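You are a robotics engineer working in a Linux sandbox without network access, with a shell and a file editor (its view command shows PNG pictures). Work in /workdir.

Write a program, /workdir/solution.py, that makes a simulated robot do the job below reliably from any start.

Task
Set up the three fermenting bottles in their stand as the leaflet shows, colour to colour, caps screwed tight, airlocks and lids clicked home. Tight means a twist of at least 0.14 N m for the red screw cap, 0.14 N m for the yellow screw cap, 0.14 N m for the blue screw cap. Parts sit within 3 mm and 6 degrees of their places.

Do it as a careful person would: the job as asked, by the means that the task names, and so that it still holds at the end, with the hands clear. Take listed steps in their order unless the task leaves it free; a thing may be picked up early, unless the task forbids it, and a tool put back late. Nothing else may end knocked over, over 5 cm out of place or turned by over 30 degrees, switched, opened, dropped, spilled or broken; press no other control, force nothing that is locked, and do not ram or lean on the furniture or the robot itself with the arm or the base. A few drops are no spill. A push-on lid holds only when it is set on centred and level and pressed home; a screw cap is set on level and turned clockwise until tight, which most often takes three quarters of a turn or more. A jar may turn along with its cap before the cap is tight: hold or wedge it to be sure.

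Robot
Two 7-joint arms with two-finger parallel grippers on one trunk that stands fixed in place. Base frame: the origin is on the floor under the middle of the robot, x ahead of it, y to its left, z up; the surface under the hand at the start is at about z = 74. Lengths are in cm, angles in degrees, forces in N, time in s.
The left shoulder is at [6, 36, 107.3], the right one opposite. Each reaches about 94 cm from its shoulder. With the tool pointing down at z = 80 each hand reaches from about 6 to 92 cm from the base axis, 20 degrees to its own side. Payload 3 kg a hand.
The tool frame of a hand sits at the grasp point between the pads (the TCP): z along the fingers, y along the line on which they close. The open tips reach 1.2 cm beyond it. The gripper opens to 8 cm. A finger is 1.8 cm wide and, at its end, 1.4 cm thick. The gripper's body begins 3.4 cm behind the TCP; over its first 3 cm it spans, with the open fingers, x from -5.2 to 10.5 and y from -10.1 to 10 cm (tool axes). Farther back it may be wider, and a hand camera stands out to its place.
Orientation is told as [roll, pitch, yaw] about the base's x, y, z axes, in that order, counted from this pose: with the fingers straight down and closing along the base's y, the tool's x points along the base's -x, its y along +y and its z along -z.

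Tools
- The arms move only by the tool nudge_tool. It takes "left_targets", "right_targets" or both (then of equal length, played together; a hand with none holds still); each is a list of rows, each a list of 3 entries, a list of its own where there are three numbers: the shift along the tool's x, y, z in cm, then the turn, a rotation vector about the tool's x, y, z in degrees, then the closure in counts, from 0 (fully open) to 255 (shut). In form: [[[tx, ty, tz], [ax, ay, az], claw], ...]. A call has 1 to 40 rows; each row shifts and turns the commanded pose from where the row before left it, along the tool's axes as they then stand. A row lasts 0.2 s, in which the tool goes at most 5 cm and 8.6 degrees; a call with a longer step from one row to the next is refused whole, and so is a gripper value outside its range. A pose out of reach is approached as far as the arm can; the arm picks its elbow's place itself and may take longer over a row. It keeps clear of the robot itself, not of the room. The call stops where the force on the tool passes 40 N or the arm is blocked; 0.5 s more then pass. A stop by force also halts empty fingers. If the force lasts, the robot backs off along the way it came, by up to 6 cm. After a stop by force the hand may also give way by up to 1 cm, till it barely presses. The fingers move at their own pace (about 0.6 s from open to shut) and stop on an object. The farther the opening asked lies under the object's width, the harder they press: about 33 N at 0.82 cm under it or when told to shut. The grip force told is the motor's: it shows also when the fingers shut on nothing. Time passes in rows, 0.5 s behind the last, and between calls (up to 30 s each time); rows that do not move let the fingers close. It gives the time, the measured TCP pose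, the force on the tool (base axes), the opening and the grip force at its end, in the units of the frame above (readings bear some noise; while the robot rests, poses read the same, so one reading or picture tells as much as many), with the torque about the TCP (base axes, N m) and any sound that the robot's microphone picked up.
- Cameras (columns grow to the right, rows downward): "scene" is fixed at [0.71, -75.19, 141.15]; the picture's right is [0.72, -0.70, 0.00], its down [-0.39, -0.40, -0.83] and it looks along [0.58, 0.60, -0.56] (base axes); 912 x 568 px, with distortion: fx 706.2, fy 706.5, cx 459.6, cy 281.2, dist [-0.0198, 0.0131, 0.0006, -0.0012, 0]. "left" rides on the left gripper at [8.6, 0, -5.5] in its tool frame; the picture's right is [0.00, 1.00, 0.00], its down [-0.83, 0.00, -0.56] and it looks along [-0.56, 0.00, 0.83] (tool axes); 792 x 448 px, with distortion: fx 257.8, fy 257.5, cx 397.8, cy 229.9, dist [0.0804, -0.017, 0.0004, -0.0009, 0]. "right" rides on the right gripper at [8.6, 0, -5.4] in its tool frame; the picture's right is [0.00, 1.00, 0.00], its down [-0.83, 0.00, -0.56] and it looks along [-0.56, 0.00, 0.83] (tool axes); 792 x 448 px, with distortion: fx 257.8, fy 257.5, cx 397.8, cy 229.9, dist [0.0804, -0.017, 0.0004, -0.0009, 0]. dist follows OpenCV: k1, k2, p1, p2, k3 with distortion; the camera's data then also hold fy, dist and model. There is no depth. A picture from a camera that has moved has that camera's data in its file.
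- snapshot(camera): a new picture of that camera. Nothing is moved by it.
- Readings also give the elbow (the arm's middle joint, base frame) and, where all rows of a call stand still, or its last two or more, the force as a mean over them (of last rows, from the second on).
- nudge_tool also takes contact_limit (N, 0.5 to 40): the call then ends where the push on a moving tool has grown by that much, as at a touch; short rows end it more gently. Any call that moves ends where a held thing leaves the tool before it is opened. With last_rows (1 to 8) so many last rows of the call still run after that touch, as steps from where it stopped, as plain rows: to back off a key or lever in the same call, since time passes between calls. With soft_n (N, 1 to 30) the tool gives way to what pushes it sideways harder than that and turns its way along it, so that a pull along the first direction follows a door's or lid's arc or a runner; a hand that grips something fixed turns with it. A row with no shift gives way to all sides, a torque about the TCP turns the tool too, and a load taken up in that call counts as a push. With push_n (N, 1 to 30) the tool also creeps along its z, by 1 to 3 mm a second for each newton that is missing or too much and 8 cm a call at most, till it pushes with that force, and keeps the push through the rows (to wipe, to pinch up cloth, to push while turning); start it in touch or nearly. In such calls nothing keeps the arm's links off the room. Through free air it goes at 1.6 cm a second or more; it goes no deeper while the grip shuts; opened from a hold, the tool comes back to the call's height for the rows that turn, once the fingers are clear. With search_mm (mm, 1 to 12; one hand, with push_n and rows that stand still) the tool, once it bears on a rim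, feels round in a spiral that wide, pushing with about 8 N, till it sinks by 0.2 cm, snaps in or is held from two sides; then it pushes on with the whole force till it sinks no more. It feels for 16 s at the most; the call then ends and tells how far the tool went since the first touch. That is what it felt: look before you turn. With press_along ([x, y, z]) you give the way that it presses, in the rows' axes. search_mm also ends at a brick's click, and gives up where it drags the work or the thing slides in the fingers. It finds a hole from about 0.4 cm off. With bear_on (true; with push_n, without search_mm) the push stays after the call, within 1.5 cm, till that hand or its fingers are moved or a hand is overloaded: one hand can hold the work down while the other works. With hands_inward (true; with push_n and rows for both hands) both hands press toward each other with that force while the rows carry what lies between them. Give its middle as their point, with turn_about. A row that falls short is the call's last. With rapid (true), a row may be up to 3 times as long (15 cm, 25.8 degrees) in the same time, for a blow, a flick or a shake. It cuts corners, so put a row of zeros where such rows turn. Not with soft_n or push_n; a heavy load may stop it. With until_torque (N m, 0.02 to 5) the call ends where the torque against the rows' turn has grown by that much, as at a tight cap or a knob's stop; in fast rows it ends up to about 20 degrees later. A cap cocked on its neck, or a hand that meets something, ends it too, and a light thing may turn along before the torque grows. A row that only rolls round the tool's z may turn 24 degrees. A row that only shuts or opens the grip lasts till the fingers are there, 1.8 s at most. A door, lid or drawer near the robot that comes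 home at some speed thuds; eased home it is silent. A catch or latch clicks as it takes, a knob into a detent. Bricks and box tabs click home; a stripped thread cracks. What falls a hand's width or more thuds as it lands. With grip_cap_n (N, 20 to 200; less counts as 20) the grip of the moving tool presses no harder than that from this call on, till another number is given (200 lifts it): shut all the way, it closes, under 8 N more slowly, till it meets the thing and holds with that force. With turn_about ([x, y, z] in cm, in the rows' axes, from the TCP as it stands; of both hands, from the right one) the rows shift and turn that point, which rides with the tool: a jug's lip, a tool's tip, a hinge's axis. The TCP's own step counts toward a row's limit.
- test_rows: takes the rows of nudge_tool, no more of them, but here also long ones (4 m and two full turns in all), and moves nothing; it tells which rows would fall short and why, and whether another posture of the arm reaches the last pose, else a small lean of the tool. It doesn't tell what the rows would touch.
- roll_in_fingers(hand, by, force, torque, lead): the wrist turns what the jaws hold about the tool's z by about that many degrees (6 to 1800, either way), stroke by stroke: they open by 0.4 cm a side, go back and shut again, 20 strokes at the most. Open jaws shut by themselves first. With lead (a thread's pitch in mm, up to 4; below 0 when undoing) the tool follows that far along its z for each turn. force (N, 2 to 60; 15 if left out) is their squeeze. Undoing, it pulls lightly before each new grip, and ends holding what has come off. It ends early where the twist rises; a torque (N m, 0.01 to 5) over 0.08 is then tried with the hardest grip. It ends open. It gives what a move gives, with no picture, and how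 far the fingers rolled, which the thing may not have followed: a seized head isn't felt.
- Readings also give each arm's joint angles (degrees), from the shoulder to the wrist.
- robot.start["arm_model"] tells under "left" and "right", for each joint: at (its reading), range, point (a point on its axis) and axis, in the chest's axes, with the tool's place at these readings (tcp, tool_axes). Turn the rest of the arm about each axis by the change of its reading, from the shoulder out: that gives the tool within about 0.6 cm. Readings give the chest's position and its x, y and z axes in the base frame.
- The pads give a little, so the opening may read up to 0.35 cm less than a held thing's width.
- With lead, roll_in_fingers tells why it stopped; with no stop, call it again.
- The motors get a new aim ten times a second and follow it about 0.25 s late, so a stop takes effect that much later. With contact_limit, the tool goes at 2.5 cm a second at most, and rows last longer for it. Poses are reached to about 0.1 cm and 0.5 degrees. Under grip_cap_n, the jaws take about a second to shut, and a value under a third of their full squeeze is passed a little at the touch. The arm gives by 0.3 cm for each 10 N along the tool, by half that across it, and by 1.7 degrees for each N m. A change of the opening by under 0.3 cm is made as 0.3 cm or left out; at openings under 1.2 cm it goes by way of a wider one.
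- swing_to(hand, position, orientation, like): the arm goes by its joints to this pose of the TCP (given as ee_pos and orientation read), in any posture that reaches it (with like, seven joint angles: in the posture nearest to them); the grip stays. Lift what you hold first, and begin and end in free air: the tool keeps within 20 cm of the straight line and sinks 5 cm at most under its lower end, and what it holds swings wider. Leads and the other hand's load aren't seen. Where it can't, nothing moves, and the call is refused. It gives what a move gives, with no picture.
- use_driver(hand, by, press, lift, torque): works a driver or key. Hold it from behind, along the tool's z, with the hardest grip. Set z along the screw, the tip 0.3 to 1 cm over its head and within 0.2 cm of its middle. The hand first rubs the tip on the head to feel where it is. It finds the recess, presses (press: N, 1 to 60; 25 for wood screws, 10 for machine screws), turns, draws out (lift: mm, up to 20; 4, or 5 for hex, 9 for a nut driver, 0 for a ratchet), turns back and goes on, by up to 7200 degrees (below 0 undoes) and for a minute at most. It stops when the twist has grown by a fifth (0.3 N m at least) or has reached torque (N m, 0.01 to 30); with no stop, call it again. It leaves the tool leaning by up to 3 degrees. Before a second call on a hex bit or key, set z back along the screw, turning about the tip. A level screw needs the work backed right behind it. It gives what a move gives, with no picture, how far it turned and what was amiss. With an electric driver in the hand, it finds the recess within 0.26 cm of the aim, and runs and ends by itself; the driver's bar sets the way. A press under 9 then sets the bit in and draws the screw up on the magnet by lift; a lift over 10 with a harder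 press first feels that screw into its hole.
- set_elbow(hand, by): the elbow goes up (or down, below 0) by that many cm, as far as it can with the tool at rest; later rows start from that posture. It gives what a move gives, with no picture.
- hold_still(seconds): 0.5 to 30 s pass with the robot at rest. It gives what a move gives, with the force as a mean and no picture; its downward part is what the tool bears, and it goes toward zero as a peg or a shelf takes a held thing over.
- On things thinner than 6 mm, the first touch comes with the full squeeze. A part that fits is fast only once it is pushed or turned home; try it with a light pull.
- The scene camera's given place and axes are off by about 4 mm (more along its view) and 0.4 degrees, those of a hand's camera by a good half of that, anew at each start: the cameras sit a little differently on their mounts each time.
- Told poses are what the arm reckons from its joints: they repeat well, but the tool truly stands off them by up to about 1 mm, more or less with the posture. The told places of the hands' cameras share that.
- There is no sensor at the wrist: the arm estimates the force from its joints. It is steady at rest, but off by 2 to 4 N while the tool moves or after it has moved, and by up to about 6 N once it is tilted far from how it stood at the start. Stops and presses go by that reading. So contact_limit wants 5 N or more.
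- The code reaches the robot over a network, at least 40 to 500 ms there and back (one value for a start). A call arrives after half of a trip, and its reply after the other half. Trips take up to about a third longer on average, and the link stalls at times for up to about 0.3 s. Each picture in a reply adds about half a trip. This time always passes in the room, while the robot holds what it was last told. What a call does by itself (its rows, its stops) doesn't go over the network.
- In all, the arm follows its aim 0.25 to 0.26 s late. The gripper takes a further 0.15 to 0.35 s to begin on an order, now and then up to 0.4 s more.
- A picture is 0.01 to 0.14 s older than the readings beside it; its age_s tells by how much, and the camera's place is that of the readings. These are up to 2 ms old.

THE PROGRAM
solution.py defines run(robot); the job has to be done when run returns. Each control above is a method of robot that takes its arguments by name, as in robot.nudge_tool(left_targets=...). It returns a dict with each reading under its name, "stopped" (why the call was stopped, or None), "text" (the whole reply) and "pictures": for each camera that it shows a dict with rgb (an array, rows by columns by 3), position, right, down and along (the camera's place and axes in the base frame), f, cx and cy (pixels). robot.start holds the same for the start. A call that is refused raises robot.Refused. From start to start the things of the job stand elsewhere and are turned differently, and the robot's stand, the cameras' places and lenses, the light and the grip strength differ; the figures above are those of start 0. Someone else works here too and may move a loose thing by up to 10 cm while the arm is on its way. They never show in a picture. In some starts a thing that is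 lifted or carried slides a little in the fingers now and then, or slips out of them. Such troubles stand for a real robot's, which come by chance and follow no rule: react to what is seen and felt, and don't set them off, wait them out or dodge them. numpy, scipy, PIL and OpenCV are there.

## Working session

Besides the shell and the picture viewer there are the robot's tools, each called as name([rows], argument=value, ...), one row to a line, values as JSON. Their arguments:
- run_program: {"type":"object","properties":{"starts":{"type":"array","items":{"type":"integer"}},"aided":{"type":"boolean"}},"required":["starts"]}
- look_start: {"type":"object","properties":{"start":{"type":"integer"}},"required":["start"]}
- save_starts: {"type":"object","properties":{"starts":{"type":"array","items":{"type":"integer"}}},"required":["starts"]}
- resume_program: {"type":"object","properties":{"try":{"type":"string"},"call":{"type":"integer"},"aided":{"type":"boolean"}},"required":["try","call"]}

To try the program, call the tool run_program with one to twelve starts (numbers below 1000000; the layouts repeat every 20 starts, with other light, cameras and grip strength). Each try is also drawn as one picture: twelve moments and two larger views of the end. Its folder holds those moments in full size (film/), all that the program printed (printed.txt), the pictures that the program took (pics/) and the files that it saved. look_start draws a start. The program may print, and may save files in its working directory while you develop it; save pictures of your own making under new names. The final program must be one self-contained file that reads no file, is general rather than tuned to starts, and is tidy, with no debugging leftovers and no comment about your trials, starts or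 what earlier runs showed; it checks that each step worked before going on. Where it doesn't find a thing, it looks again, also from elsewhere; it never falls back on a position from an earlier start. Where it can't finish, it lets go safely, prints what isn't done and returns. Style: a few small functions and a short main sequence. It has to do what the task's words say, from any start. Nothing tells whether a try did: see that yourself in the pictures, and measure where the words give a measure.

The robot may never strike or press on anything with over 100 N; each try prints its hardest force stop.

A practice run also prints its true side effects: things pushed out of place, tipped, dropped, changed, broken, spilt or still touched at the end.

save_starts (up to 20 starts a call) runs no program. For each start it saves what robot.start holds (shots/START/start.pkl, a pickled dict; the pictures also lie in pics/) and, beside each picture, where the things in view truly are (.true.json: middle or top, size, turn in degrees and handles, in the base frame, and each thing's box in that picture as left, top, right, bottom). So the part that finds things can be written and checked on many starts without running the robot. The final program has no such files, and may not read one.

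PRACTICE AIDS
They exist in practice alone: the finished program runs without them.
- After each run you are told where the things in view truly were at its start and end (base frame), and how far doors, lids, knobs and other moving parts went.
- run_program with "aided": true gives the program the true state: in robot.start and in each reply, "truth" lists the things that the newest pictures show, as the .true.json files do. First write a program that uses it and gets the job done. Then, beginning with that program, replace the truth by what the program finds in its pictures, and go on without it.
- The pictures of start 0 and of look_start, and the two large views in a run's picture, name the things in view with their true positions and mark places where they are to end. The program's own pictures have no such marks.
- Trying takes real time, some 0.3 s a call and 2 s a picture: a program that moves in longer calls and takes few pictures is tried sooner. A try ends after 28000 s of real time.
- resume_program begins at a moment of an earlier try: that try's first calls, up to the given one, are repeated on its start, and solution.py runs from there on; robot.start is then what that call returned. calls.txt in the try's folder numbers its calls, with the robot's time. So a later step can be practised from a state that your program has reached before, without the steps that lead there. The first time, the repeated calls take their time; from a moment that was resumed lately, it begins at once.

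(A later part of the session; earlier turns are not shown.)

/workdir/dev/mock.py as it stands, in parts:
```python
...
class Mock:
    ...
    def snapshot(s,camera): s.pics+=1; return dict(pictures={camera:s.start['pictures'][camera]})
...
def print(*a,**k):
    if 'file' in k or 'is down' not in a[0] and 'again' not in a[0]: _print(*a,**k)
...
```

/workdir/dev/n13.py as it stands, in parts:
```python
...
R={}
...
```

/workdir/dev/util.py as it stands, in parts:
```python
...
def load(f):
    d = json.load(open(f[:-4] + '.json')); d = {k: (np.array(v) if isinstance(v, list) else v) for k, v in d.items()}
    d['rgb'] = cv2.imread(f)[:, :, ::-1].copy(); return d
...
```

View /tmp/a.png

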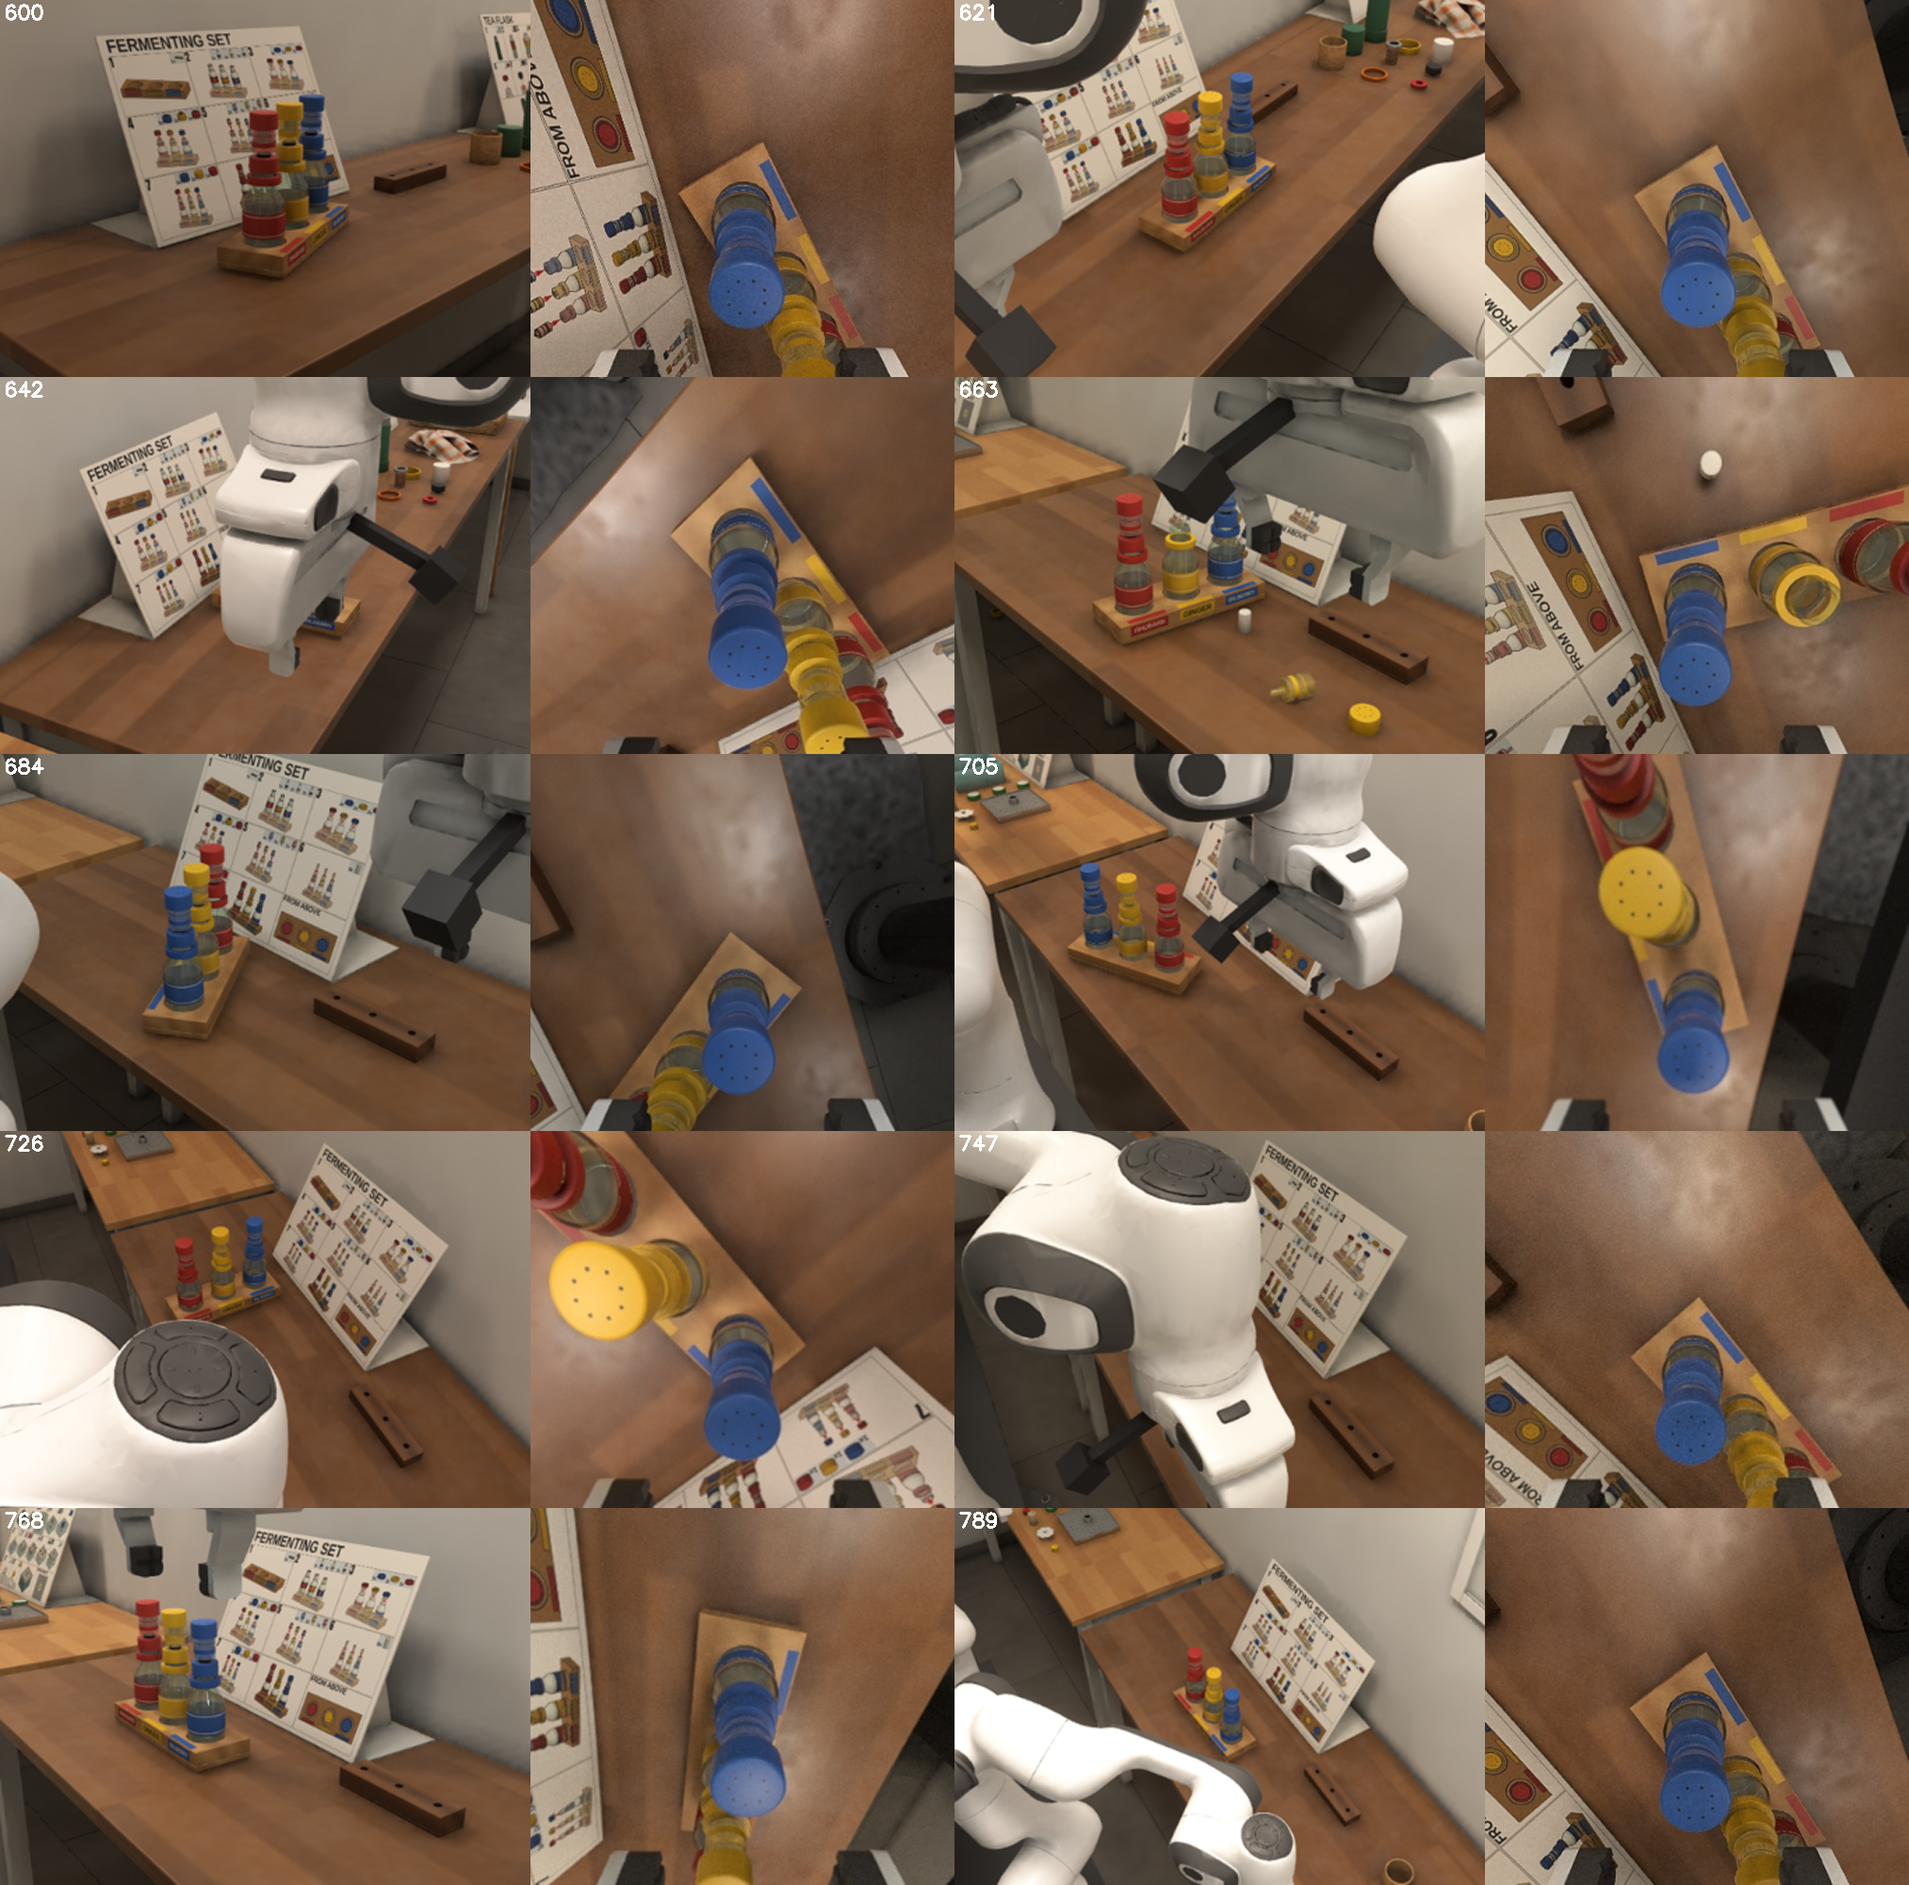

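run_program(starts=[810,831,852,873,894,915,936,957,978,999])

```text
start 810: the program ran to its end; ended at 1338 s after 800 calls; force stops 0; side effects: none; picture: runs/038_start810/film.png
truly, at the start (base frame, cm): bottle stand middle [61.3, 4.3, 75.5], turned -177.0 degrees; red brew bottle middle [82.3, 30.7, 80.3], turned 63.0 degrees; red neck ring middle [71.1, 33.7, 74.5], turned 73.0 degrees; airlock bell middle [55.0, -12.8, 75.5], turned -44.0 degrees; yellow brew bottle middle [68.3, 19.3, 80.3], turned 84.0 degrees; yellow neck ring middle [59.9, 21.0, 74.5], turned -54.0 degrees; airlock bell middle [52.7, -7.1, 75.5], turned 41.0 degrees; blue brew bottle middle [50.7, 24.5, 80.3], turned 106.0 degrees; blue neck ring middle [64.2, 40.4, 74.5], turned -166.0 degrees; airlock bell middle [47.5, -19.0, 75.5], turned -95.0 degrees; red screw cap middle [63.7, 28.4, 75.1], turned -100.0 degrees; red airlock middle [47.0, -25.5, 75.5], turned 144.0 degrees; red vented lid middle [60.1, -34.5, 75.0], turned -178.0 degrees; yellow screw cap middle [55.7, 13.9, 75.1], turned 14.0 degrees; yellow airlock middle [63.6, -44.9, 75.5], turned 86.0 degrees; yellow vented lid middle [79.1, -42.3, 75.0], turned 109.0 degrees
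truly, at the end (base frame, cm): bottle stand middle [61.3, 4.3, 75.5], turned -177.0 degrees; red brew bottle middle [69.5, 4.8, 81.3], turned 37.0 degrees; red neck ring middle [69.5, 4.8, 85.2], turned 133.0 degrees; airlock bell middle [69.6, 4.7, 91.6], turned -23.0 degrees; yellow brew bottle middle [61.4, 4.4, 81.3], turned 110.0 degrees; yellow neck ring middle [61.4, 4.3, 85.2], turned 17.0 degrees; airlock bell middle [53.3, 4.0, 91.6], turned 80.0 degrees; blue brew bottle middle [53.4, 3.9, 81.3], turned 115.0 degrees; blue neck ring middle [53.4, 3.9, 85.2], turned -149.0 degrees; airlock bell middle [61.5, 4.3, 91.6], turned -65.0 degrees; red screw cap middle [69.5, 4.8, 87.4], turned 133.0 degrees; red airlock middle [69.5, 4.8, 89.8], turned -80.0 degrees; red vented lid middle [69.5, 4.8, 92.6], turned -48.0 degrees; yellow screw cap middle [61.4, 4.4, 87.4], turned -92.0 degrees; yellow airlock middle [61.4, 4.4, 89.8], turned -90.0 degrees; yellow vented lid middle [61.4, 4.4, 92.6], turned 158.0 degrees
the fingers missed the blue ring; looking again
the yellow cap is tight (0.20 N m)
the red cap is tight (0.22 N m)
the blue cap is tight (0.31 N m)

start 831: the program ran to its end; ended at 1571 s after 817 calls; force stops 0; side effects: none; picture: runs/038_start831/film.png
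truly, at the start (base frame, cm): bottle stand middle [60.7, -3.9, 75.5], turned -140.0 degrees; red brew bottle middle [52.6, 15.5, 80.3], turned -178.0 degrees; red neck ring middle [74.7, 42.9, 74.5], turned 20.0 degrees; airlock bell middle [53.4, -26.7, 75.5], turned 44.0 degrees; yellow brew bottle middle [58.9, 40.1, 80.3], turned 103.0 degrees; yellow neck ring middle [60.6, 14.3, 74.5], turned 60.0 degrees; airlock bell middle [50.2, -20.1, 75.5], turned -78.0 degrees; blue brew bottle middle [84.7, 35.7, 80.3], turned -26.0 degrees; blue neck ring middle [70.1, 20.5, 74.5], turned -146.0 degrees; airlock bell middle [72.1, -18.7, 75.5], turned -15.0 degrees; red screw cap middle [53.0, 27.9, 75.1], turned 179.0 degrees; red airlock middle [53.1, -39.2, 75.5], turned -156.0 degrees; red vented lid middle [63.6, -35.9, 75.0], turned -61.0 degrees; yellow screw cap middle [48.6, 37.3, 75.1], turned -65.0 degrees; yellow airlock middle [51.7, -32.0, 75.5], turned -176.0 degrees; yellow vented lid middle [65.3, -19.5, 75.0], turned 27.0 degrees
truly, at the end (base frame, cm): bottle stand middle [60.8, -3.9, 75.5], turned -140.0 degrees; red brew bottle middle [67.0, 1.2, 81.3], turned -122.0 degrees; red neck ring middle [67.0, 1.2, 85.2], turned 55.0 degrees; yellow brew bottle middle [60.8, -3.8, 81.3], turned 115.0 degrees; yellow neck ring middle [60.8, -3.9, 85.2], turned 123.0 degrees; blue brew bottle middle [54.7, -9.0, 81.3], turned -112.0 degrees; blue neck ring middle [54.7, -9.0, 85.2], turned -142.0 degrees; airlock bell middle [60.8, -3.9, 91.6], turned 35.0 degrees; red screw cap middle [67.0, 1.2, 87.4], turned -4.0 degrees; red airlock middle [67.0, 1.2, 89.8], turned 92.0 degrees; red vented lid middle [67.0, 1.2, 92.6], turned 0.0 degrees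; yellow screw cap middle [60.8, -3.8, 87.4], turned 97.0 degrees; yellow airlock middle [60.8, -3.8, 89.8], turned -67.0 degrees; yellow vented lid middle [60.8, -3.8, 92.6], turned 116.0 degrees; blue screw cap middle [54.7, -9.0, 87.4], turned -82.0 degrees; blue airlock middle [54.7, -9.0, 89.8], turned -90.0 degrees
the fingers missed the blue ring; looking again
the yellow cap is tight (0.20 N m)
the red cap is tight (0.23 N m)
the blue cap is tight (0.23 N m)

start 852: the program ran to its end; ended at 1387 s after 809 calls; force stops 0; side effects: none; picture: runs/038_start852/film.png
truly, at the start (base frame, cm): bottle stand middle [52.9, -2.9, 75.5], turned -175.0 degrees; red brew bottle middle [58.0, 8.7, 80.3], turned 81.0 degrees; red neck ring middle [43.6, 42.2, 74.5], turned 104.0 degrees; airlock bell middle [53.5, -25.6, 75.5], turned 166.0 degrees; yellow brew bottle middle [64.6, 33.4, 80.3], turned -70.0 degrees; yellow neck ring middle [42.9, 34.0, 74.5], turned -102.0 degrees; airlock bell middle [44.9, -35.1, 75.5], turned -50.0 degrees; blue brew bottle middle [62.0, 23.9, 80.3], turned 162.0 degrees; blue neck ring middle [48.5, 20.1, 74.5], turned 3.0 degrees; airlock bell middle [49.8, -37.2, 75.5], turned 140.0 degrees; red screw cap middle [65.4, 13.8, 75.1], turned 76.0 degrees; red airlock middle [79.9, -40.3, 75.5], turned -159.0 degrees; red vented lid middle [47.7, -12.9, 75.0], turned -159.0 degrees; yellow screw cap middle [54.3, 34.4, 75.1], turned -167.0 degrees; yellow airlock middle [57.7, -47.2, 75.5], turned -173.0 degrees; yellow vented lid middle [76.9, -33.5, 75.0], turned 177.0 degrees
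truly, at the end (base frame, cm): bottle stand middle [52.9, -2.9, 75.5], turned -176.0 degrees; red brew bottle middle [61.0, -2.4, 81.3], turned 99.0 degrees; red neck ring middle [61.0, -2.4, 85.2], turned 142.0 degrees; airlock bell middle [52.9, -2.9, 91.6], turned -143.0 degrees; yellow brew bottle middle [53.0, -2.8, 81.3], turned -65.0 degrees; yellow neck ring middle [53.0, -2.9, 85.2], turned -67.0 degrees; airlock bell middle [45.0, -3.2, 91.6], turned 40.0 degrees; blue brew bottle middle [45.0, -3.3, 81.3], turned -165.0 degrees; blue neck ring middle [45.1, -3.4, 85.2], turned 45.0 degrees; red screw cap middle [61.0, -2.4, 87.4], turned -56.0 degrees; red airlock middle [61.0, -2.4, 89.8], turned 72.0 degrees; red vented lid middle [61.0, -2.4, 92.6], turned -8.0 degrees; yellow screw cap middle [53.0, -2.8, 87.4], turned 38.0 degrees; yellow airlock middle [53.0, -2.8, 89.8], turned -90.0 degrees; yellow vented lid middle [53.0, -2.8, 92.6], turned 177.0 degrees; blue screw cap middle [45.0, -3.3, 87.4], turned 27.0 degrees
the yellow cap is tight (0.15 N m)
the red cap is tight (0.21 N m)
the blue cap slipped out of the fingers; looking again
the blue cap is tight (0.37 N m)

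start 873: the program ran to its end; ended at 1420 s after 807 calls; force stops 0; side effects: none; picture: runs/038_start873/film.png
truly, at the start (base frame, cm): bottle stand middle [46.3, -12.4, 75.5], turned -36.0 degrees; red brew bottle middle [47.6, 22.6, 80.3], turned 94.0 degrees; red neck ring middle [48.7, 35.3, 74.5], turned 89.0 degrees; airlock bell middle [70.3, -47.7, 75.5], turned -9.0 degrees; yellow brew bottle middle [64.9, 36.6, 80.3], turned -164.0 degrees; yellow neck ring middle [56.5, 10.8, 74.5], turned 134.0 degrees; airlock bell middle [54.2, -33.2, 75.5], turned -129.0 degrees; blue brew bottle middle [68.5, 21.7, 80.3], turned 49.0 degrees; blue neck ring middle [58.9, 20.3, 74.5], turned -99.0 degrees; airlock bell middle [62.5, -5.9, 75.5], turned 74.0 degrees; red screw cap middle [50.9, 29.0, 75.1], turned -89.0 degrees; red airlock middle [57.5, -42.5, 75.5], turned 66.0 degrees; red vented lid middle [47.9, -33.7, 75.0], turned -83.0 degrees; yellow screw cap middle [38.7, 15.8, 75.1], turned 106.0 degrees; yellow airlock middle [49.7, -45.3, 75.5], turned 42.0 degrees; yellow vented lid middle [43.4, -27.5, 75.0], turned 152.0 degrees
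truly, at the end (base frame, cm): bottle stand middle [46.4, -12.4, 75.5], turned -36.0 degrees; red brew bottle middle [39.9, -7.7, 81.3], turned 126.0 degrees; red neck ring middle [39.8, -7.7, 85.2], turned 120.0 degrees; airlock bell middle [46.4, -12.4, 91.6], turned 71.0 degrees; yellow brew bottle middle [46.4, -12.4, 81.3], turned -153.0 degrees; yellow neck ring middle [46.5, -12.4, 85.2], turned 154.0 degrees; airlock bell middle [39.8, -7.8, 91.6], turned -39.0 degrees; blue brew bottle middle [52.8, -17.2, 81.3], turned 66.0 degrees; blue neck ring middle [52.7, -17.3, 85.2], turned -62.0 degrees; airlock bell middle [52.8, -17.3, 91.6], turned -36.0 degrees; red screw cap middle [39.9, -7.7, 87.4], turned 102.0 degrees; red airlock middle [39.9, -7.7, 89.8], turned 82.0 degrees; red vented lid middle [39.9, -7.7, 92.6], turned 7.0 degrees; yellow screw cap middle [46.4, -12.4, 87.4], turned -14.0 degrees; yellow airlock middle [46.4, -12.4, 89.8], turned -80.0 degrees; yellow vented lid middle [46.4, -12.4, 92.6], turned -178.0 degrees
the yellow cap is tight (0.15 N m)
the red cap is tight (0.28 N m)
the blue cap is tight (0.21 N m)
something is in the way of the red airlock; looking again

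start 894: the program ran to its end; ended at 1573 s after 843 calls; force stops 0; side effects: none; picture: runs/038_start894/film.png
truly, at the start (base frame, cm): bottle stand middle [49.6, -11.4, 75.5], turned 102.0 degrees; red brew bottle middle [58.0, 16.3, 80.3], turned 165.0 degrees; red neck ring middle [39.0, 11.0, 74.5], turned -156.0 degrees; airlock bell middle [45.0, -29.1, 75.5], turned 24.0 degrees; yellow brew bottle middle [36.7, 28.8, 80.3], turned -178.0 degrees; yellow neck ring middle [36.6, -19.9, 74.5], turned 35.0 degrees; airlock bell middle [69.6, -36.2, 75.5], turned 96.0 degrees; blue brew bottle middle [71.5, 23.8, 80.3], turned -56.0 degrees; blue neck ring middle [51.2, 7.7, 74.5], turned -116.0 degrees; airlock bell middle [43.9, -49.6, 75.5], turned 129.0 degrees; red screw cap middle [60.7, 3.0, 75.1], turned -88.0 degrees; red airlock middle [49.7, -44.0, 75.5], turned -2.0 degrees; red vented lid middle [39.1, -55.8, 75.0], turned -157.0 degrees; yellow screw cap middle [36.4, -8.5, 75.1], turned -81.0 degrees; yellow airlock middle [54.6, -36.6, 75.5], turned 151.0 degrees; yellow vented lid middle [38.7, -39.5, 75.0], turned 51.0 degrees
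truly, at the end (base frame, cm): bottle stand middle [49.7, -11.4, 75.5], turned 102.0 degrees; red brew bottle middle [51.3, -19.3, 81.3], turned 169.0 degrees; red neck ring middle [51.2, -19.4, 85.2], turned -131.0 degrees; airlock bell middle [51.4, -19.4, 91.6], turned 135.0 degrees; yellow brew bottle middle [49.7, -11.5, 81.3], turned -26.0 degrees; yellow neck ring middle [49.7, -11.6, 85.2], turned -91.0 degrees; airlock bell middle [48.1, -3.6, 91.6], turned -138.0 degrees; blue brew bottle middle [48.0, -3.7, 81.3], turned -35.0 degrees; blue neck ring middle [48.1, -3.8, 85.2], turned -65.0 degrees; airlock bell middle [49.7, -11.5, 91.6], turned -142.0 degrees; red screw cap middle [51.3, -19.3, 87.4], turned 47.0 degrees; red airlock middle [51.3, -19.3, 89.8], turned -83.0 degrees; red vented lid middle [51.3, -19.3, 92.6], turned -60.0 degrees; yellow screw cap middle [49.7, -11.5, 87.4], turned -6.0 degrees; yellow airlock middle [49.7, -11.5, 89.8], turned -43.0 degrees; yellow vented lid middle [49.7, -11.5, 92.6], turned 119.0 degrees
the yellow cap is tight (0.15 N m)
the red cap is tight (0.26 N m)
the blue cap is tight (0.29 N m)
the white bell slipped out of the fingers; looking again

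start 915: the program ran to its end; ended at 1426 s after 854 calls; force stops 0; side effects: none; picture: runs/038_start915/film.png
truly, at the start (base frame, cm): bottle stand middle [57.3, -11.7, 75.5], turned -86.0 degrees; red brew bottle middle [75.3, 19.6, 80.3], turned -98.0 degrees; red neck ring middle [55.2, 16.4, 74.5], turned -58.0 degrees; airlock bell middle [60.1, -34.2, 75.5], turned 51.0 degrees; yellow brew bottle middle [67.9, 28.7, 80.3], turned 151.0 degrees; yellow neck ring middle [44.1, 29.9, 74.5], turned -179.0 degrees; airlock bell middle [47.5, -41.9, 75.5], turned 77.0 degrees; blue brew bottle middle [52.3, 7.8, 80.3], turned -96.0 degrees; blue neck ring middle [44.7, 11.4, 74.5], turned -65.0 degrees; airlock bell middle [76.5, -46.1, 75.5], turned -42.0 degrees; red screw cap middle [58.1, 29.4, 75.1], turned 104.0 degrees; red airlock middle [54.9, -47.9, 75.5], turned -160.0 degrees; red vented lid middle [67.7, -11.6, 75.0], turned 174.0 degrees; yellow screw cap middle [77.5, 28.2, 75.1], turned 89.0 degrees; yellow airlock middle [74.2, -37.6, 75.5], turned 114.0 degrees; yellow vented lid middle [67.5, -30.6, 75.0], turned -146.0 degrees
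truly, at the end (base frame, cm): bottle stand middle [57.3, -11.7, 75.5], turned -86.0 degrees; red brew bottle middle [56.8, -3.8, 81.3], turned -94.0 degrees; red neck ring middle [56.8, -3.9, 85.2], turned -57.0 degrees; yellow brew bottle middle [57.4, -11.8, 81.3], turned -18.0 degrees; yellow neck ring middle [57.4, -11.9, 85.2], turned 7.0 degrees; blue brew bottle middle [57.9, -19.8, 81.3], turned -69.0 degrees; blue neck ring middle [57.9, -19.8, 85.2], turned -33.0 degrees; airlock bell middle [57.4, -11.9, 91.6], turned -12.0 degrees; red screw cap middle [56.8, -3.8, 87.4], turned -143.0 degrees; red airlock middle [56.8, -3.8, 89.8], turned 75.0 degrees; red vented lid middle [56.8, -3.8, 92.6], turned 83.0 degrees; yellow screw cap middle [57.4, -11.8, 87.4], turned 101.0 degrees; yellow airlock middle [57.4, -11.8, 89.8], turned -26.0 degrees; yellow vented lid middle [57.4, -11.8, 92.6], turned -46.0 degrees; blue screw cap middle [57.9, -19.8, 87.4], turned 54.0 degrees; blue airlock middle [57.9, -19.8, 89.8], turned -90.0 degrees
not done: the yellow cap is down but may be slack (0.10 N m)
the red cap is tight (0.19 N m)
the blue cap is tight (0.23 N m)
something is in the way of the blue airlock; looking again

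start 936: the program ran to its end; ended at 1682 s after 865 calls; force stops 0; side effects: none; picture: runs/038_start936/film.png
truly, at the start (base frame, cm): bottle stand middle [58.0, 2.9, 75.5], turned -89.0 degrees; red brew bottle middle [74.9, 44.7, 80.3], turned -65.0 degrees; red neck ring middle [42.1, 42.8, 74.5], turned 175.0 degrees; airlock bell middle [54.6, -20.4, 75.5], turned 71.0 degrees; yellow brew bottle middle [58.4, 36.5, 80.3], turned 147.0 degrees; yellow neck ring middle [67.5, 4.2, 74.5], turned 161.0 degrees; airlock bell middle [42.7, -2.6, 75.5], turned 82.0 degrees; blue brew bottle middle [45.9, 8.3, 80.3], turned 76.0 degrees; blue neck ring middle [77.0, 30.8, 74.5], turned 135.0 degrees; airlock bell middle [48.7, -26.8, 75.5], turned 124.0 degrees; red screw cap middle [48.2, -3.3, 75.1], turned -135.0 degrees; red airlock middle [75.4, -25.2, 75.5], turned 75.0 degrees; red vented lid middle [53.7, -36.5, 75.0], turned 142.0 degrees; yellow screw cap middle [65.0, 23.2, 75.1], turned 123.0 degrees; yellow airlock middle [46.3, -17.9, 75.5], turned -70.0 degrees; yellow vented lid middle [66.2, -17.1, 75.0], turned 117.0 degrees
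truly, at the end (base frame, cm): bottle stand middle [58.1, 2.9, 75.5], turned -90.0 degrees; red brew bottle middle [58.2, 10.9, 81.3], turned -44.0 degrees; red neck ring middle [58.3, 10.9, 85.2], turned -83.0 degrees; yellow brew bottle middle [58.2, 2.9, 81.3], turned 162.0 degrees; yellow neck ring middle [58.1, 2.9, 85.2], turned 136.0 degrees; blue brew bottle middle [58.3, -5.0, 81.3], turned 75.0 degrees; blue neck ring middle [58.3, -5.0, 85.2], turned 113.0 degrees; airlock bell middle [58.2, 2.7, 91.6], turned 145.0 degrees; red screw cap middle [58.2, 10.9, 87.4], turned 166.0 degrees; red airlock middle [58.2, 10.9, 89.8], turned 82.0 degrees; red vented lid middle [58.2, 10.9, 92.6], turned -128.0 degrees; yellow screw cap middle [58.2, 2.9, 87.4], turned -83.0 degrees; yellow airlock middle [58.2, 2.9, 89.8], turned -40.0 degrees; yellow vented lid middle [58.2, 2.9, 92.6], turned 137.0 degrees; blue screw cap middle [58.3, -5.0, 87.4], turned 88.0 degrees; blue airlock middle [58.3, -5.0, 89.8], turned -70.0 degrees
the blue ring has shifted too far in the fingers; looking again
the yellow cap is tight (0.29 N m)
the red cap is tight (0.22 N m)
the blue cap is tight (0.20 N m)

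start 957: the program ran to its end; ended at 1698 s after 850 calls; force stops 0; side effects: none; picture: runs/038_start957/film.png
truly, at the start (base frame, cm): bottle stand middle [46.7, -20.2, 75.5], turned -91.0 degrees; red brew bottle middle [63.0, 7.8, 80.3], turned -140.0 degrees; red neck ring middle [33.5, -12.3, 74.5], turned 122.0 degrees; airlock bell middle [56.0, -32.9, 75.5], turned -111.0 degrees; yellow brew bottle middle [67.9, 20.7, 80.3], turned -6.0 degrees; yellow neck ring middle [56.1, -26.7, 74.5], turned 115.0 degrees; airlock bell middle [50.4, -55.6, 75.5], turned -15.0 degrees; blue brew bottle middle [40.1, 3.4, 80.3], turned -1.0 degrees; blue neck ring middle [53.9, 0.8, 74.5], turned 29.0 degrees; airlock bell middle [50.6, -48.0, 75.5], turned 153.0 degrees; red screw cap middle [54.9, 10.7, 75.1], turned 143.0 degrees; red airlock middle [48.1, -41.5, 75.5], turned -116.0 degrees; red vented lid middle [37.5, -19.9, 75.0], turned 123.0 degrees; yellow screw cap middle [49.2, 18.9, 75.1], turned -53.0 degrees; yellow airlock middle [66.5, -67.3, 75.5], turned 23.0 degrees; yellow vented lid middle [32.7, -60.3, 75.0], turned -26.0 degrees
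truly, at the end (base frame, cm): bottle stand middle [46.6, -20.2, 75.5], turned -91.0 degrees; red brew bottle middle [46.8, -12.3, 81.3], turned -177.0 degrees; red neck ring middle [46.8, -12.4, 85.2], turned 87.0 degrees; airlock bell middle [46.6, -28.3, 91.6], turned -61.0 degrees; yellow brew bottle middle [46.7, -20.3, 81.3], turned 5.0 degrees; yellow neck ring middle [46.7, -20.3, 85.2], turned 136.0 degrees; airlock bell middle [46.8, -20.3, 91.6], turned 46.0 degrees; blue brew bottle middle [46.5, -28.3, 81.3], turned 38.0 degrees; blue neck ring middle [46.5, -28.4, 85.2], turned 138.0 degrees; red screw cap middle [46.8, -12.3, 87.4], turned -15.0 degrees; red airlock middle [46.8, -12.3, 89.8], turned 72.0 degrees; red vented lid middle [46.8, -12.3, 92.6], turned -47.0 degrees; yellow screw cap middle [46.7, -20.3, 87.4], turned 137.0 degrees; yellow airlock middle [46.7, -20.3, 89.8], turned -37.0 degrees; yellow vented lid middle [46.7, -20.3, 92.6], turned 54.0 degrees; blue screw cap middle [46.5, -28.3, 87.4], turned -16.0 degrees
the yellow cap is tight (0.21 N m)
the red cap is tight (0.14 N m)
the blue cap is tight (0.19 N m)

start 978: the program ran to its end; ended at 1646 s after 933 calls; force stops 0; side effects: none; picture: runs/038_start978/film.png
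truly, at the start (base frame, cm): bottle stand middle [55.7, 5.4, 75.5], turned -89.0 degrees; red brew bottle middle [71.9, 27.5, 80.3], turned 10.0 degrees; red neck ring middle [65.3, 12.1, 74.5], turned -77.0 degrees; airlock bell middle [73.6, -44.4, 75.5], turned -30.0 degrees; yellow brew bottle middle [43.3, 38.3, 80.3], turned -55.0 degrees; yellow neck ring middle [44.6, 29.6, 74.5], turned -33.0 degrees; airlock bell middle [68.0, -22.2, 75.5], turned 166.0 degrees; blue brew bottle middle [67.5, 39.8, 80.3], turned -179.0 degrees; blue neck ring middle [57.3, 39.6, 74.5], turned 158.0 degrees; airlock bell middle [42.4, -6.5, 75.5], turned 85.0 degrees; red screw cap middle [42.9, 8.9, 75.1], turned -79.0 degrees; red airlock middle [75.7, -28.6, 75.5], turned 85.0 degrees; red vented lid middle [52.7, -48.2, 75.0], turned -73.0 degrees; yellow screw cap middle [57.4, 32.0, 75.1], turned 45.0 degrees; yellow airlock middle [44.3, -17.3, 75.5], turned 113.0 degrees; yellow vented lid middle [55.1, -15.1, 75.0], turned 60.0 degrees
truly, at the end (base frame, cm): bottle stand middle [55.7, 5.4, 75.5], turned -89.0 degrees; red brew bottle middle [55.6, 13.5, 81.3], turned 155.0 degrees; red neck ring middle [55.6, 13.5, 85.2], turned 18.0 degrees; airlock bell middle [55.8, 5.6, 91.6], turned 67.0 degrees; yellow brew bottle middle [55.8, 5.5, 81.3], turned -46.0 degrees; yellow neck ring middle [55.8, 5.4, 85.2], turned 7.0 degrees; airlock bell middle [55.9, -2.6, 91.6], turned 155.0 degrees; blue brew bottle middle [56.0, -2.6, 81.3], turned -138.0 degrees; blue neck ring middle [56.0, -2.6, 85.2], turned -171.0 degrees; airlock bell middle [55.6, 13.4, 91.6], turned 106.0 degrees; red screw cap middle [55.6, 13.5, 87.4], turned -17.0 degrees; red airlock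 middle [55.6, 13.5, 89.8], turned 83.0 degrees; red vented lid middle [55.6, 13.5, 92.6], turned 57.0 degrees; yellow screw cap middle [55.8, 5.5, 87.4], turned -115.0 degrees; yellow airlock middle [55.8, 5.5, 89.8], turned -40.0 degrees; yellow vented lid middle [55.8, 5.5, 92.6], turned 90.0 degrees
the yellow cap is tight (0.25 N m)
the red cap is not where it was; looking again
the red cap is tight (0.23 N m)
the blue cap is tight (0.24 N m)
the blue airlock slipped out of the fingers; looking again
the blue airlock has shifted too far in the fingers; looking again

start 999: the program ran to its end; ended at 1610 s after 781 calls; force stops 0; side effects: none; picture: runs/038_start999/film.png
truly, at the start (base frame, cm): bottle stand middle [50.4, -4.4, 75.5], turned -178.0 degrees; red brew bottle middle [52.1, 16.7, 80.3], turned -106.0 degrees; red neck ring middle [35.2, 22.8, 74.5], turned 114.0 degrees; airlock bell middle [52.6, -16.3, 75.5], turned 127.0 degrees; yellow brew bottle middle [65.8, 19.7, 80.3], turned -144.0 degrees; yellow neck ring middle [62.1, 8.7, 74.5], turned -136.0 degrees; airlock bell middle [43.9, -21.9, 75.5], turned -141.0 degrees; blue brew bottle middle [43.4, 22.2, 80.3], turned 77.0 degrees; blue neck ring middle [50.9, 28.1, 74.5], turned 9.0 degrees; airlock bell middle [60.2, -32.2, 75.5], turned -127.0 degrees; red screw cap middle [74.2, 11.9, 75.1], turned 133.0 degrees; red airlock middle [57.6, -22.6, 75.5], turned -3.0 degrees; red vented lid middle [49.6, -28.4, 75.0], turned 72.0 degrees; yellow screw cap middle [45.5, 8.6, 75.1], turned 133.0 degrees; yellow airlock middle [53.5, -38.0, 75.5], turned -63.0 degrees; yellow vented lid middle [46.6, -45.0, 75.0], turned -71.0 degrees
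truly, at the end (base frame, cm): bottle stand middle [50.4, -4.4, 75.5], turned -178.0 degrees; red brew bottle middle [58.5, -4.2, 81.3], turned -94.0 degrees; red neck ring middle [58.5, -4.2, 85.2], turned 111.0 degrees; yellow brew bottle middle [50.5, -4.4, 81.3], turned -107.0 degrees; yellow neck ring middle [50.6, -4.3, 85.2], turned -138.0 degrees; blue brew bottle middle [42.5, -4.6, 81.3], turned 67.0 degrees; blue neck ring middle [42.6, -4.7, 85.2], turned -40.0 degrees; red screw cap middle [58.5, -4.2, 87.4], turned -55.0 degrees; red airlock middle [58.5, -4.2, 89.8], turned 79.0 degrees; red vented lid middle [58.5, -4.2, 92.6], turned 92.0 degrees; yellow screw cap middle [50.5, -4.4, 87.4], turned 10.0 degrees; yellow airlock middle [50.5, -4.4, 89.8], turned -80.0 degrees; yellow vented lid middle [50.5, -4.4, 92.6], turned -32.0 degrees; blue screw cap middle [42.5, -4.6, 87.4], turned 144.0 degrees; blue airlock middle [42.5, -4.6, 89.8], turned -100.0 degrees; blue vented lid middle [42.5, -4.6, 92.6], turned -17.0 degrees
the yellow cap is tight (0.16 N m)
the red cap is tight (0.15 N m)
the blue cap is tight (0.25 N m)
the white bell is not where it was; looking again
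```

```bash
cd /workdir && python - <<'E'
import glob,re,numpy as np,pickle
np.set_printoptions(precision=3,suppress=True,linewidth=200)
rows=[]
for f in sorted(glob.glob('runs/02[89]*/log.txt')+glob.glob('runs/033*/log.txt')):
    L=None; caps=[]
    for l in open(f):
        if l.startswith('TIGHTEN'): L=float(l.split()[3]); side=l.split()[2]; S=[]
        if l.startswith('TWISTS'):
            t=np.array(re.search(r'\[(.*)\]',l)[1].split(),float); ends=L*np.arange(1,len(t)+1)
            free=t[ends<=480]; tight=t[ends-L>=540]
            if len(free) and len(tight): caps.append((tight[0]-free.mean(),free.mean(),tight[0],side,L))
    if len(caps)==3: rows.append((f[5:-8],caps))
D=np.array([[c[0] for c in r[1]] for r in rows]); F=np.array([[c[1] for c in r[1]] for r in rows]); T=np.array([[c[2] for c in r[1]] for r in rows])
for n,A in (('diff',D),('free',F),('tight',T)):
    w=A.var(1,ddof=1).mean(); b=A.mean(1).var(ddof=1)-w/3
    print(n,len(A),'mean',A.mean().round(3),'within sd',w**.5,'between sd',max(b,0)**.5,'by colour',A.mean(0),'min',A.min())
print(np.sort(D.mean(1)))
print([c[4] for r in rows for c in r[1]])
for f in sorted(glob.glob('/workdir/runs/031*/strokes.pkl')):
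    S=pickle.load(open(f,'rb')); X=np.array([R[:,0]-R[:,0].mean() for *_,R in S if len(R)==28])
    print('sd',X.std(),'autocorr',np.array([np.mean(X[:,k:]*X[:,:28-k])/X.var() for k in range(1,9)]))
print(S[2][3][:,0]); print(S[3][3][:,0]); print(S[3][3][:,2]); print(S[0][3][:,2]); print(S[3][3][:,5:].T)
E
grep -n snapshot runs/038_start915/calls.txt | sed -n 38,50p | tr '\n' ';'
```

```text
diff 22 mean 0.257 within sd 0.05365433699886598 between sd 0.020560332505270257 by colour [0.269 0.251 0.251] min 0.13
free 22 mean 0.028 within sd 0.06885425978767828 between sd 0.08423823268611377 by colour [0.027 0.019 0.037] min -0.18
tight 22 mean 0.285 within sd 0.0708712019986064 between sd 0.08265117622403766 by colour [0.296 0.27  0.289] min 0.04
[0.183 0.21  0.21  0.22  0.227 0.227 0.23  0.233 0.24  0.243 0.25  0.26  0.277 0.28  0.28  0.283 0.29  0.29  0.293 0.303 0.31  0.317]
[290.0, 280.0, 280.0, 280.0, 280.0, 290.0, 280.0, 290.0, 280.0, 280.0, 290.0, 280.0, 280.0, 290.0, 290.0, 280.0, 280.0, 280.0, 280.0, 280.0, 280.0, 290.0, 280.0, 290.0, 280.0, 290.0, 280.0, 280.0, 290.0, 280.0, 290.0, 280.0, 280.0, 290.0, 280.0, 280.0, 280.0, 280.0, 280.0, 280.0, 290.0, 280.0, 290.0, 280.0, 280.0, 280.0, 280.0, 270.0, 290.0, 280.0, 280.0, 280.0, 280.0, 280.0, 280.0, 290.0, 280.0, 280.0, 280.0, 280.0, 280.0, 290.0, 280.0, 280.0, 290.0, 290.0]
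sd 0.07318705939758276 autocorr [ 0.18   0.155  0.048 -0.047 -0.053 -0.103  0.021 -0.111]
sd 0.08718243459361386 autocorr [ 0.074  0.14  -0.013  0.013 -0.037 -0.063  0.02  -0.16 ]
sd 0.08254044566191794 autocorr [ 0.217  0.07   0.026 -0.001 -0.033 -0.187 -0.02  -0.004]
[0.06 0.03 0.14 0.16 0.29 0.25 0.2  0.36 0.15 0.43 0.19 0.14 0.27 0.18 0.19 0.21 0.39 0.23 0.17 0.22 0.28 0.16 0.16 0.25 0.35 0.12 0.03 0.26]
[ 0.12  0.15  0.33  0.15  0.21  0.09  0.15  0.26  0.12  0.11  0.05 -0.05  0.23  0.09  0.45  0.29  0.05  0.07  0.27  0.22  0.14  0.06  0.36  0.16  0.23  0.18  0.15  0.17]
[0.36 0.26 0.46 0.46 0.26 0.46 0.16 0.26 0.36 0.26 0.46 0.26 0.66 0.46 0.66 0.36 0.76 0.56 0.76 0.56 0.36 0.46 0.26 0.56 0.16 0.56 0.56 0.36]
[ 0.   0.   0.1  0.   0.   0.3  0.2  0.2 -0.1  0.2  0.   0.1  0.3 -0.1  0.3  0.3  0.1  0.3 -0.1  0.  -0.1 -0.1  0.  -0.1  0.1  0.1  0.3  0. ]
[[  32.   22.   13.    5.   -6.  -15.  -25.  -35.  -45.  -55.  -65.  -75.  -85.  -95. -105. -115. -125. -135. -145. -155. -165. -175.  175.  165.  155.  145.  135.  125.]
 [ 133.  133.  133.  133.  134.  133.  133.  133.  133.  133.  133.  133.  133.  133.  133.  133.  133.  133.  133.  133.  133.  133.  133.  133.  133.  133.  134.  133.]]
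216:216 363.6 s snapshot;224:224 372.3 s snapshot;234:234 388.4 s snapshot;240:240 396.7 s snapshot;250:250 417.3 s snapshot;260:260 434.4 s snapshot;266:266 441.9 s snapshot;272:272 449.8 s snapshot;335:335 570.1 s snapshot;343:343 583.4 s snapshot;353:353 597.7 s snapshot;359:359 605.2 s snapshot;365:365 613.9 s snapshot;
```

```bash
cd /workdir && cp solution.py dev/solution_final_037.py && rm -rf dev/src_037 && cp -r src dev/src_037 && sed -n '268,336p' runs/038_start915/calls.txt | awk '{printf "%s:%s:%s ", $1,$2,substr($4,1,2)}'; cat > solution.py <<'E'
import numpy as np
def rel(r):
    t = {x['name']: x for x in r['truth']}
    c, b = t['yellow screw cap'], t['yellow brew bottle']
    return b['yaw'], (c['yaw'] - b['yaw']) % 360, np.round(c['centre'], 2).tolist()
def run(robot):
    side = min(('left', 'right'), key=lambda s: abs(robot.start[s + '_ee_pos'][1] + 12))
    r = robot.snapshot(camera=side)
    print(side, r[side + '_ee_pos'], r[side + '_orientation'], r[side + '_opening'], rel(r))
E
```

```text
268:443.0:te 269:444.0:nu 270:448.1:nu 271:449.7:nu 272:449.8:sn 273:451.1:nu 274:453.1:nu 275:454.7:nu 276:455.9:nu 277:457.1:nu 278:458.9:nu 279:460.7:nu 280:462.5:nu 281:464.2:nu 282:466.0:nu 283:467.8:nu 284:468.7:nu 285:470.1:nu 286:477.6:nu 287:479.3:nu 288:480.5:nu 289:481.6:nu 290:483.4:nu 291:485.2:nu 292:487.2:nu 293:489.1:nu 294:490.9:nu 295:492.7:nu 296:493.6:nu 297:494.8:nu 298:502.4:nu 299:504.1:nu 300:505.2:nu 301:506.4:nu 302:508.2:nu 303:509.9:nu 304:511.7:nu 305:513.5:nu 306:515.3:nu 307:517.1:nu 308:518.1:nu 309:519.2:nu 310:527.0:nu 311:529.1:nu 312:530.2:nu 313:531.4:nu 314:533.3:nu 315:535.1:nu 316:536.8:nu 317:538.6:nu 318:540.4:nu 319:542.1:nu 320:543.1:nu 321:544.3:nu 322:551.8:nu 323:553.3:nu 324:554.5:nu 325:555.6:nu 326:557.4:nu 327:559.2:nu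 328:561.1:nu 329:562.9:nu 330:564.6:nu 331:566.4:nu 332:567.4:nu 333:568.3:nu 334:570.1:nu 335:570.1:sn 336:570.6:te 
```

resume_program(try="038_start915", call=272, aided=true)

```text
start 915: the program crashed; ended at 450 s after 1 calls; force stops 0; side effects: none; picture: runs/039_start915/film.png
truly, at the start (base frame, cm): bottle stand middle [57.3, -11.7, 75.5], turned -86.0 degrees; red brew bottle middle [75.3, 19.6, 80.3], turned -98.0 degrees; red neck ring middle [55.2, 16.4, 74.5], turned -58.0 degrees; airlock bell middle [60.1, -34.2, 75.5], turned 51.0 degrees; yellow brew bottle middle [67.9, 28.7, 80.3], turned 151.0 degrees; yellow neck ring middle [44.1, 29.9, 74.5], turned -179.0 degrees; airlock bell middle [47.5, -41.9, 75.5], turned 77.0 degrees; blue brew bottle middle [52.3, 7.8, 80.3], turned -96.0 degrees; blue neck ring middle [44.7, 11.4, 74.5], turned -65.0 degrees; airlock bell middle [76.5, -46.1, 75.5], turned -42.0 degrees; red screw cap middle [58.1, 29.4, 75.1], turned 104.0 degrees; red airlock middle [54.9, -47.9, 75.5], turned -160.0 degrees; red vented lid middle [67.7, -11.6, 75.0], turned 174.0 degrees; yellow screw cap middle [77.5, 28.2, 75.1], turned 89.0 degrees; yellow airlock middle [74.2, -37.6, 75.5], turned 114.0 degrees; yellow vented lid middle [67.5, -30.6, 75.0], turned -146.0 degrees
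truly, at the end (base frame, cm): bottle stand middle [57.3, -11.7, 75.5], turned -86.0 degrees; red brew bottle middle [56.6, -3.7, 81.3], turned -127.0 degrees; red neck ring middle [56.7, -3.7, 85.2], turned -89.0 degrees; airlock bell middle [60.1, -34.2, 75.5], turned 51.0 degrees; yellow brew bottle middle [57.2, -11.7, 81.3], turned 110.0 degrees; yellow neck ring middle [57.2, -11.6, 85.2], turned 131.0 degrees; airlock bell middle [47.5, -41.9, 75.5], turned 77.0 degrees; blue brew bottle middle [57.9, -19.7, 81.3], turned -135.0 degrees; blue neck ring middle [57.9, -19.7, 85.2], turned -95.0 degrees; airlock bell middle [76.5, -46.1, 75.5], turned -42.0 degrees; red screw cap middle [58.1, 29.4, 75.1], turned 104.0 degrees; red airlock middle [54.9, -47.9, 75.5], turned -160.0 degrees; red vented lid middle [64.1, 12.1, 75.0], turned 124.0 degrees; yellow screw cap middle [57.2, -11.7, 87.8], turned 49.0 degrees; yellow airlock middle [74.2, -37.6, 75.5], turned 114.0 degrees; yellow vented lid middle [67.5, -30.6, 75.0], turned -146.0 degrees
Traceback (most recent call last):
  File "solution.py", line 9, in run
    print(side, r[side + '_ee_pos'], r[side + '_orientation'], r[side + '_opening'], rel(r))
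                ~^^^^^^^^^^^^^^^^^^
KeyError: 'left_ee_pos'
```

resume_program(try="038_start915", call=335, aided=true)

```text
start 915: the program crashed; ended at 570 s after 1 calls; force stops 0; side effects: none; picture: runs/040_start915/film.png
truly, at the start (base frame, cm): bottle stand middle [57.3, -11.7, 75.5], turned -86.0 degrees; red brew bottle middle [75.3, 19.6, 80.3], turned -98.0 degrees; red neck ring middle [55.2, 16.4, 74.5], turned -58.0 degrees; airlock bell middle [60.1, -34.2, 75.5], turned 51.0 degrees; yellow brew bottle middle [67.9, 28.7, 80.3], turned 151.0 degrees; yellow neck ring middle [44.1, 29.9, 74.5], turned -179.0 degrees; airlock bell middle [47.5, -41.9, 75.5], turned 77.0 degrees; blue brew bottle middle [52.3, 7.8, 80.3], turned -96.0 degrees; blue neck ring middle [44.7, 11.4, 74.5], turned -65.0 degrees; airlock bell middle [76.5, -46.1, 75.5], turned -42.0 degrees; red screw cap middle [58.1, 29.4, 75.1], turned 104.0 degrees; red airlock middle [54.9, -47.9, 75.5], turned -160.0 degrees; red vented lid middle [67.7, -11.6, 75.0], turned 174.0 degrees; yellow screw cap middle [77.5, 28.2, 75.1], turned 89.0 degrees; yellow airlock middle [74.2, -37.6, 75.5], turned 114.0 degrees; yellow vented lid middle [67.5, -30.6, 75.0], turned -146.0 degrees
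truly, at the end (base frame, cm): bottle stand middle [57.3, -11.7, 75.5], turned -86.0 degrees; red brew bottle middle [56.7, -3.7, 81.3], turned -127.0 degrees; red neck ring middle [56.7, -3.7, 85.2], turned -89.0 degrees; airlock bell middle [60.1, -34.2, 75.5], turned 51.0 degrees; yellow brew bottle middle [57.3, -11.8, 81.3], turned -18.0 degrees; yellow neck ring middle [57.3, -11.8, 85.2], turned 6.0 degrees; airlock bell middle [47.5, -41.9, 75.5], turned 77.0 degrees; blue brew bottle middle [57.9, -19.7, 81.3], turned -135.0 degrees; blue neck ring middle [57.9, -19.7, 85.2], turned -95.0 degrees; airlock bell middle [76.5, -46.1, 75.5], turned -42.0 degrees; red screw cap middle [58.1, 29.4, 75.1], turned 104.0 degrees; red airlock middle [54.9, -47.9, 75.5], turned -160.0 degrees; red vented lid middle [64.1, 12.1, 75.0], turned 124.0 degrees; yellow screw cap middle [57.3, -11.8, 87.4], turned 100.0 degrees; yellow airlock middle [74.2, -37.6, 75.5], turned 114.0 degrees; yellow vented lid middle [67.5, -30.6, 75.0], turned -146.0 degrees
Traceback (most recent call last):
  File "solution.py", line 9, in run
    print(side, r[side + '_ee_pos'], r[side + '_orientation'], r[side + '_opening'], rel(r))
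                ~^^^^^^^^^^^^^^^^^^
KeyError: 'left_ee_pos'
```

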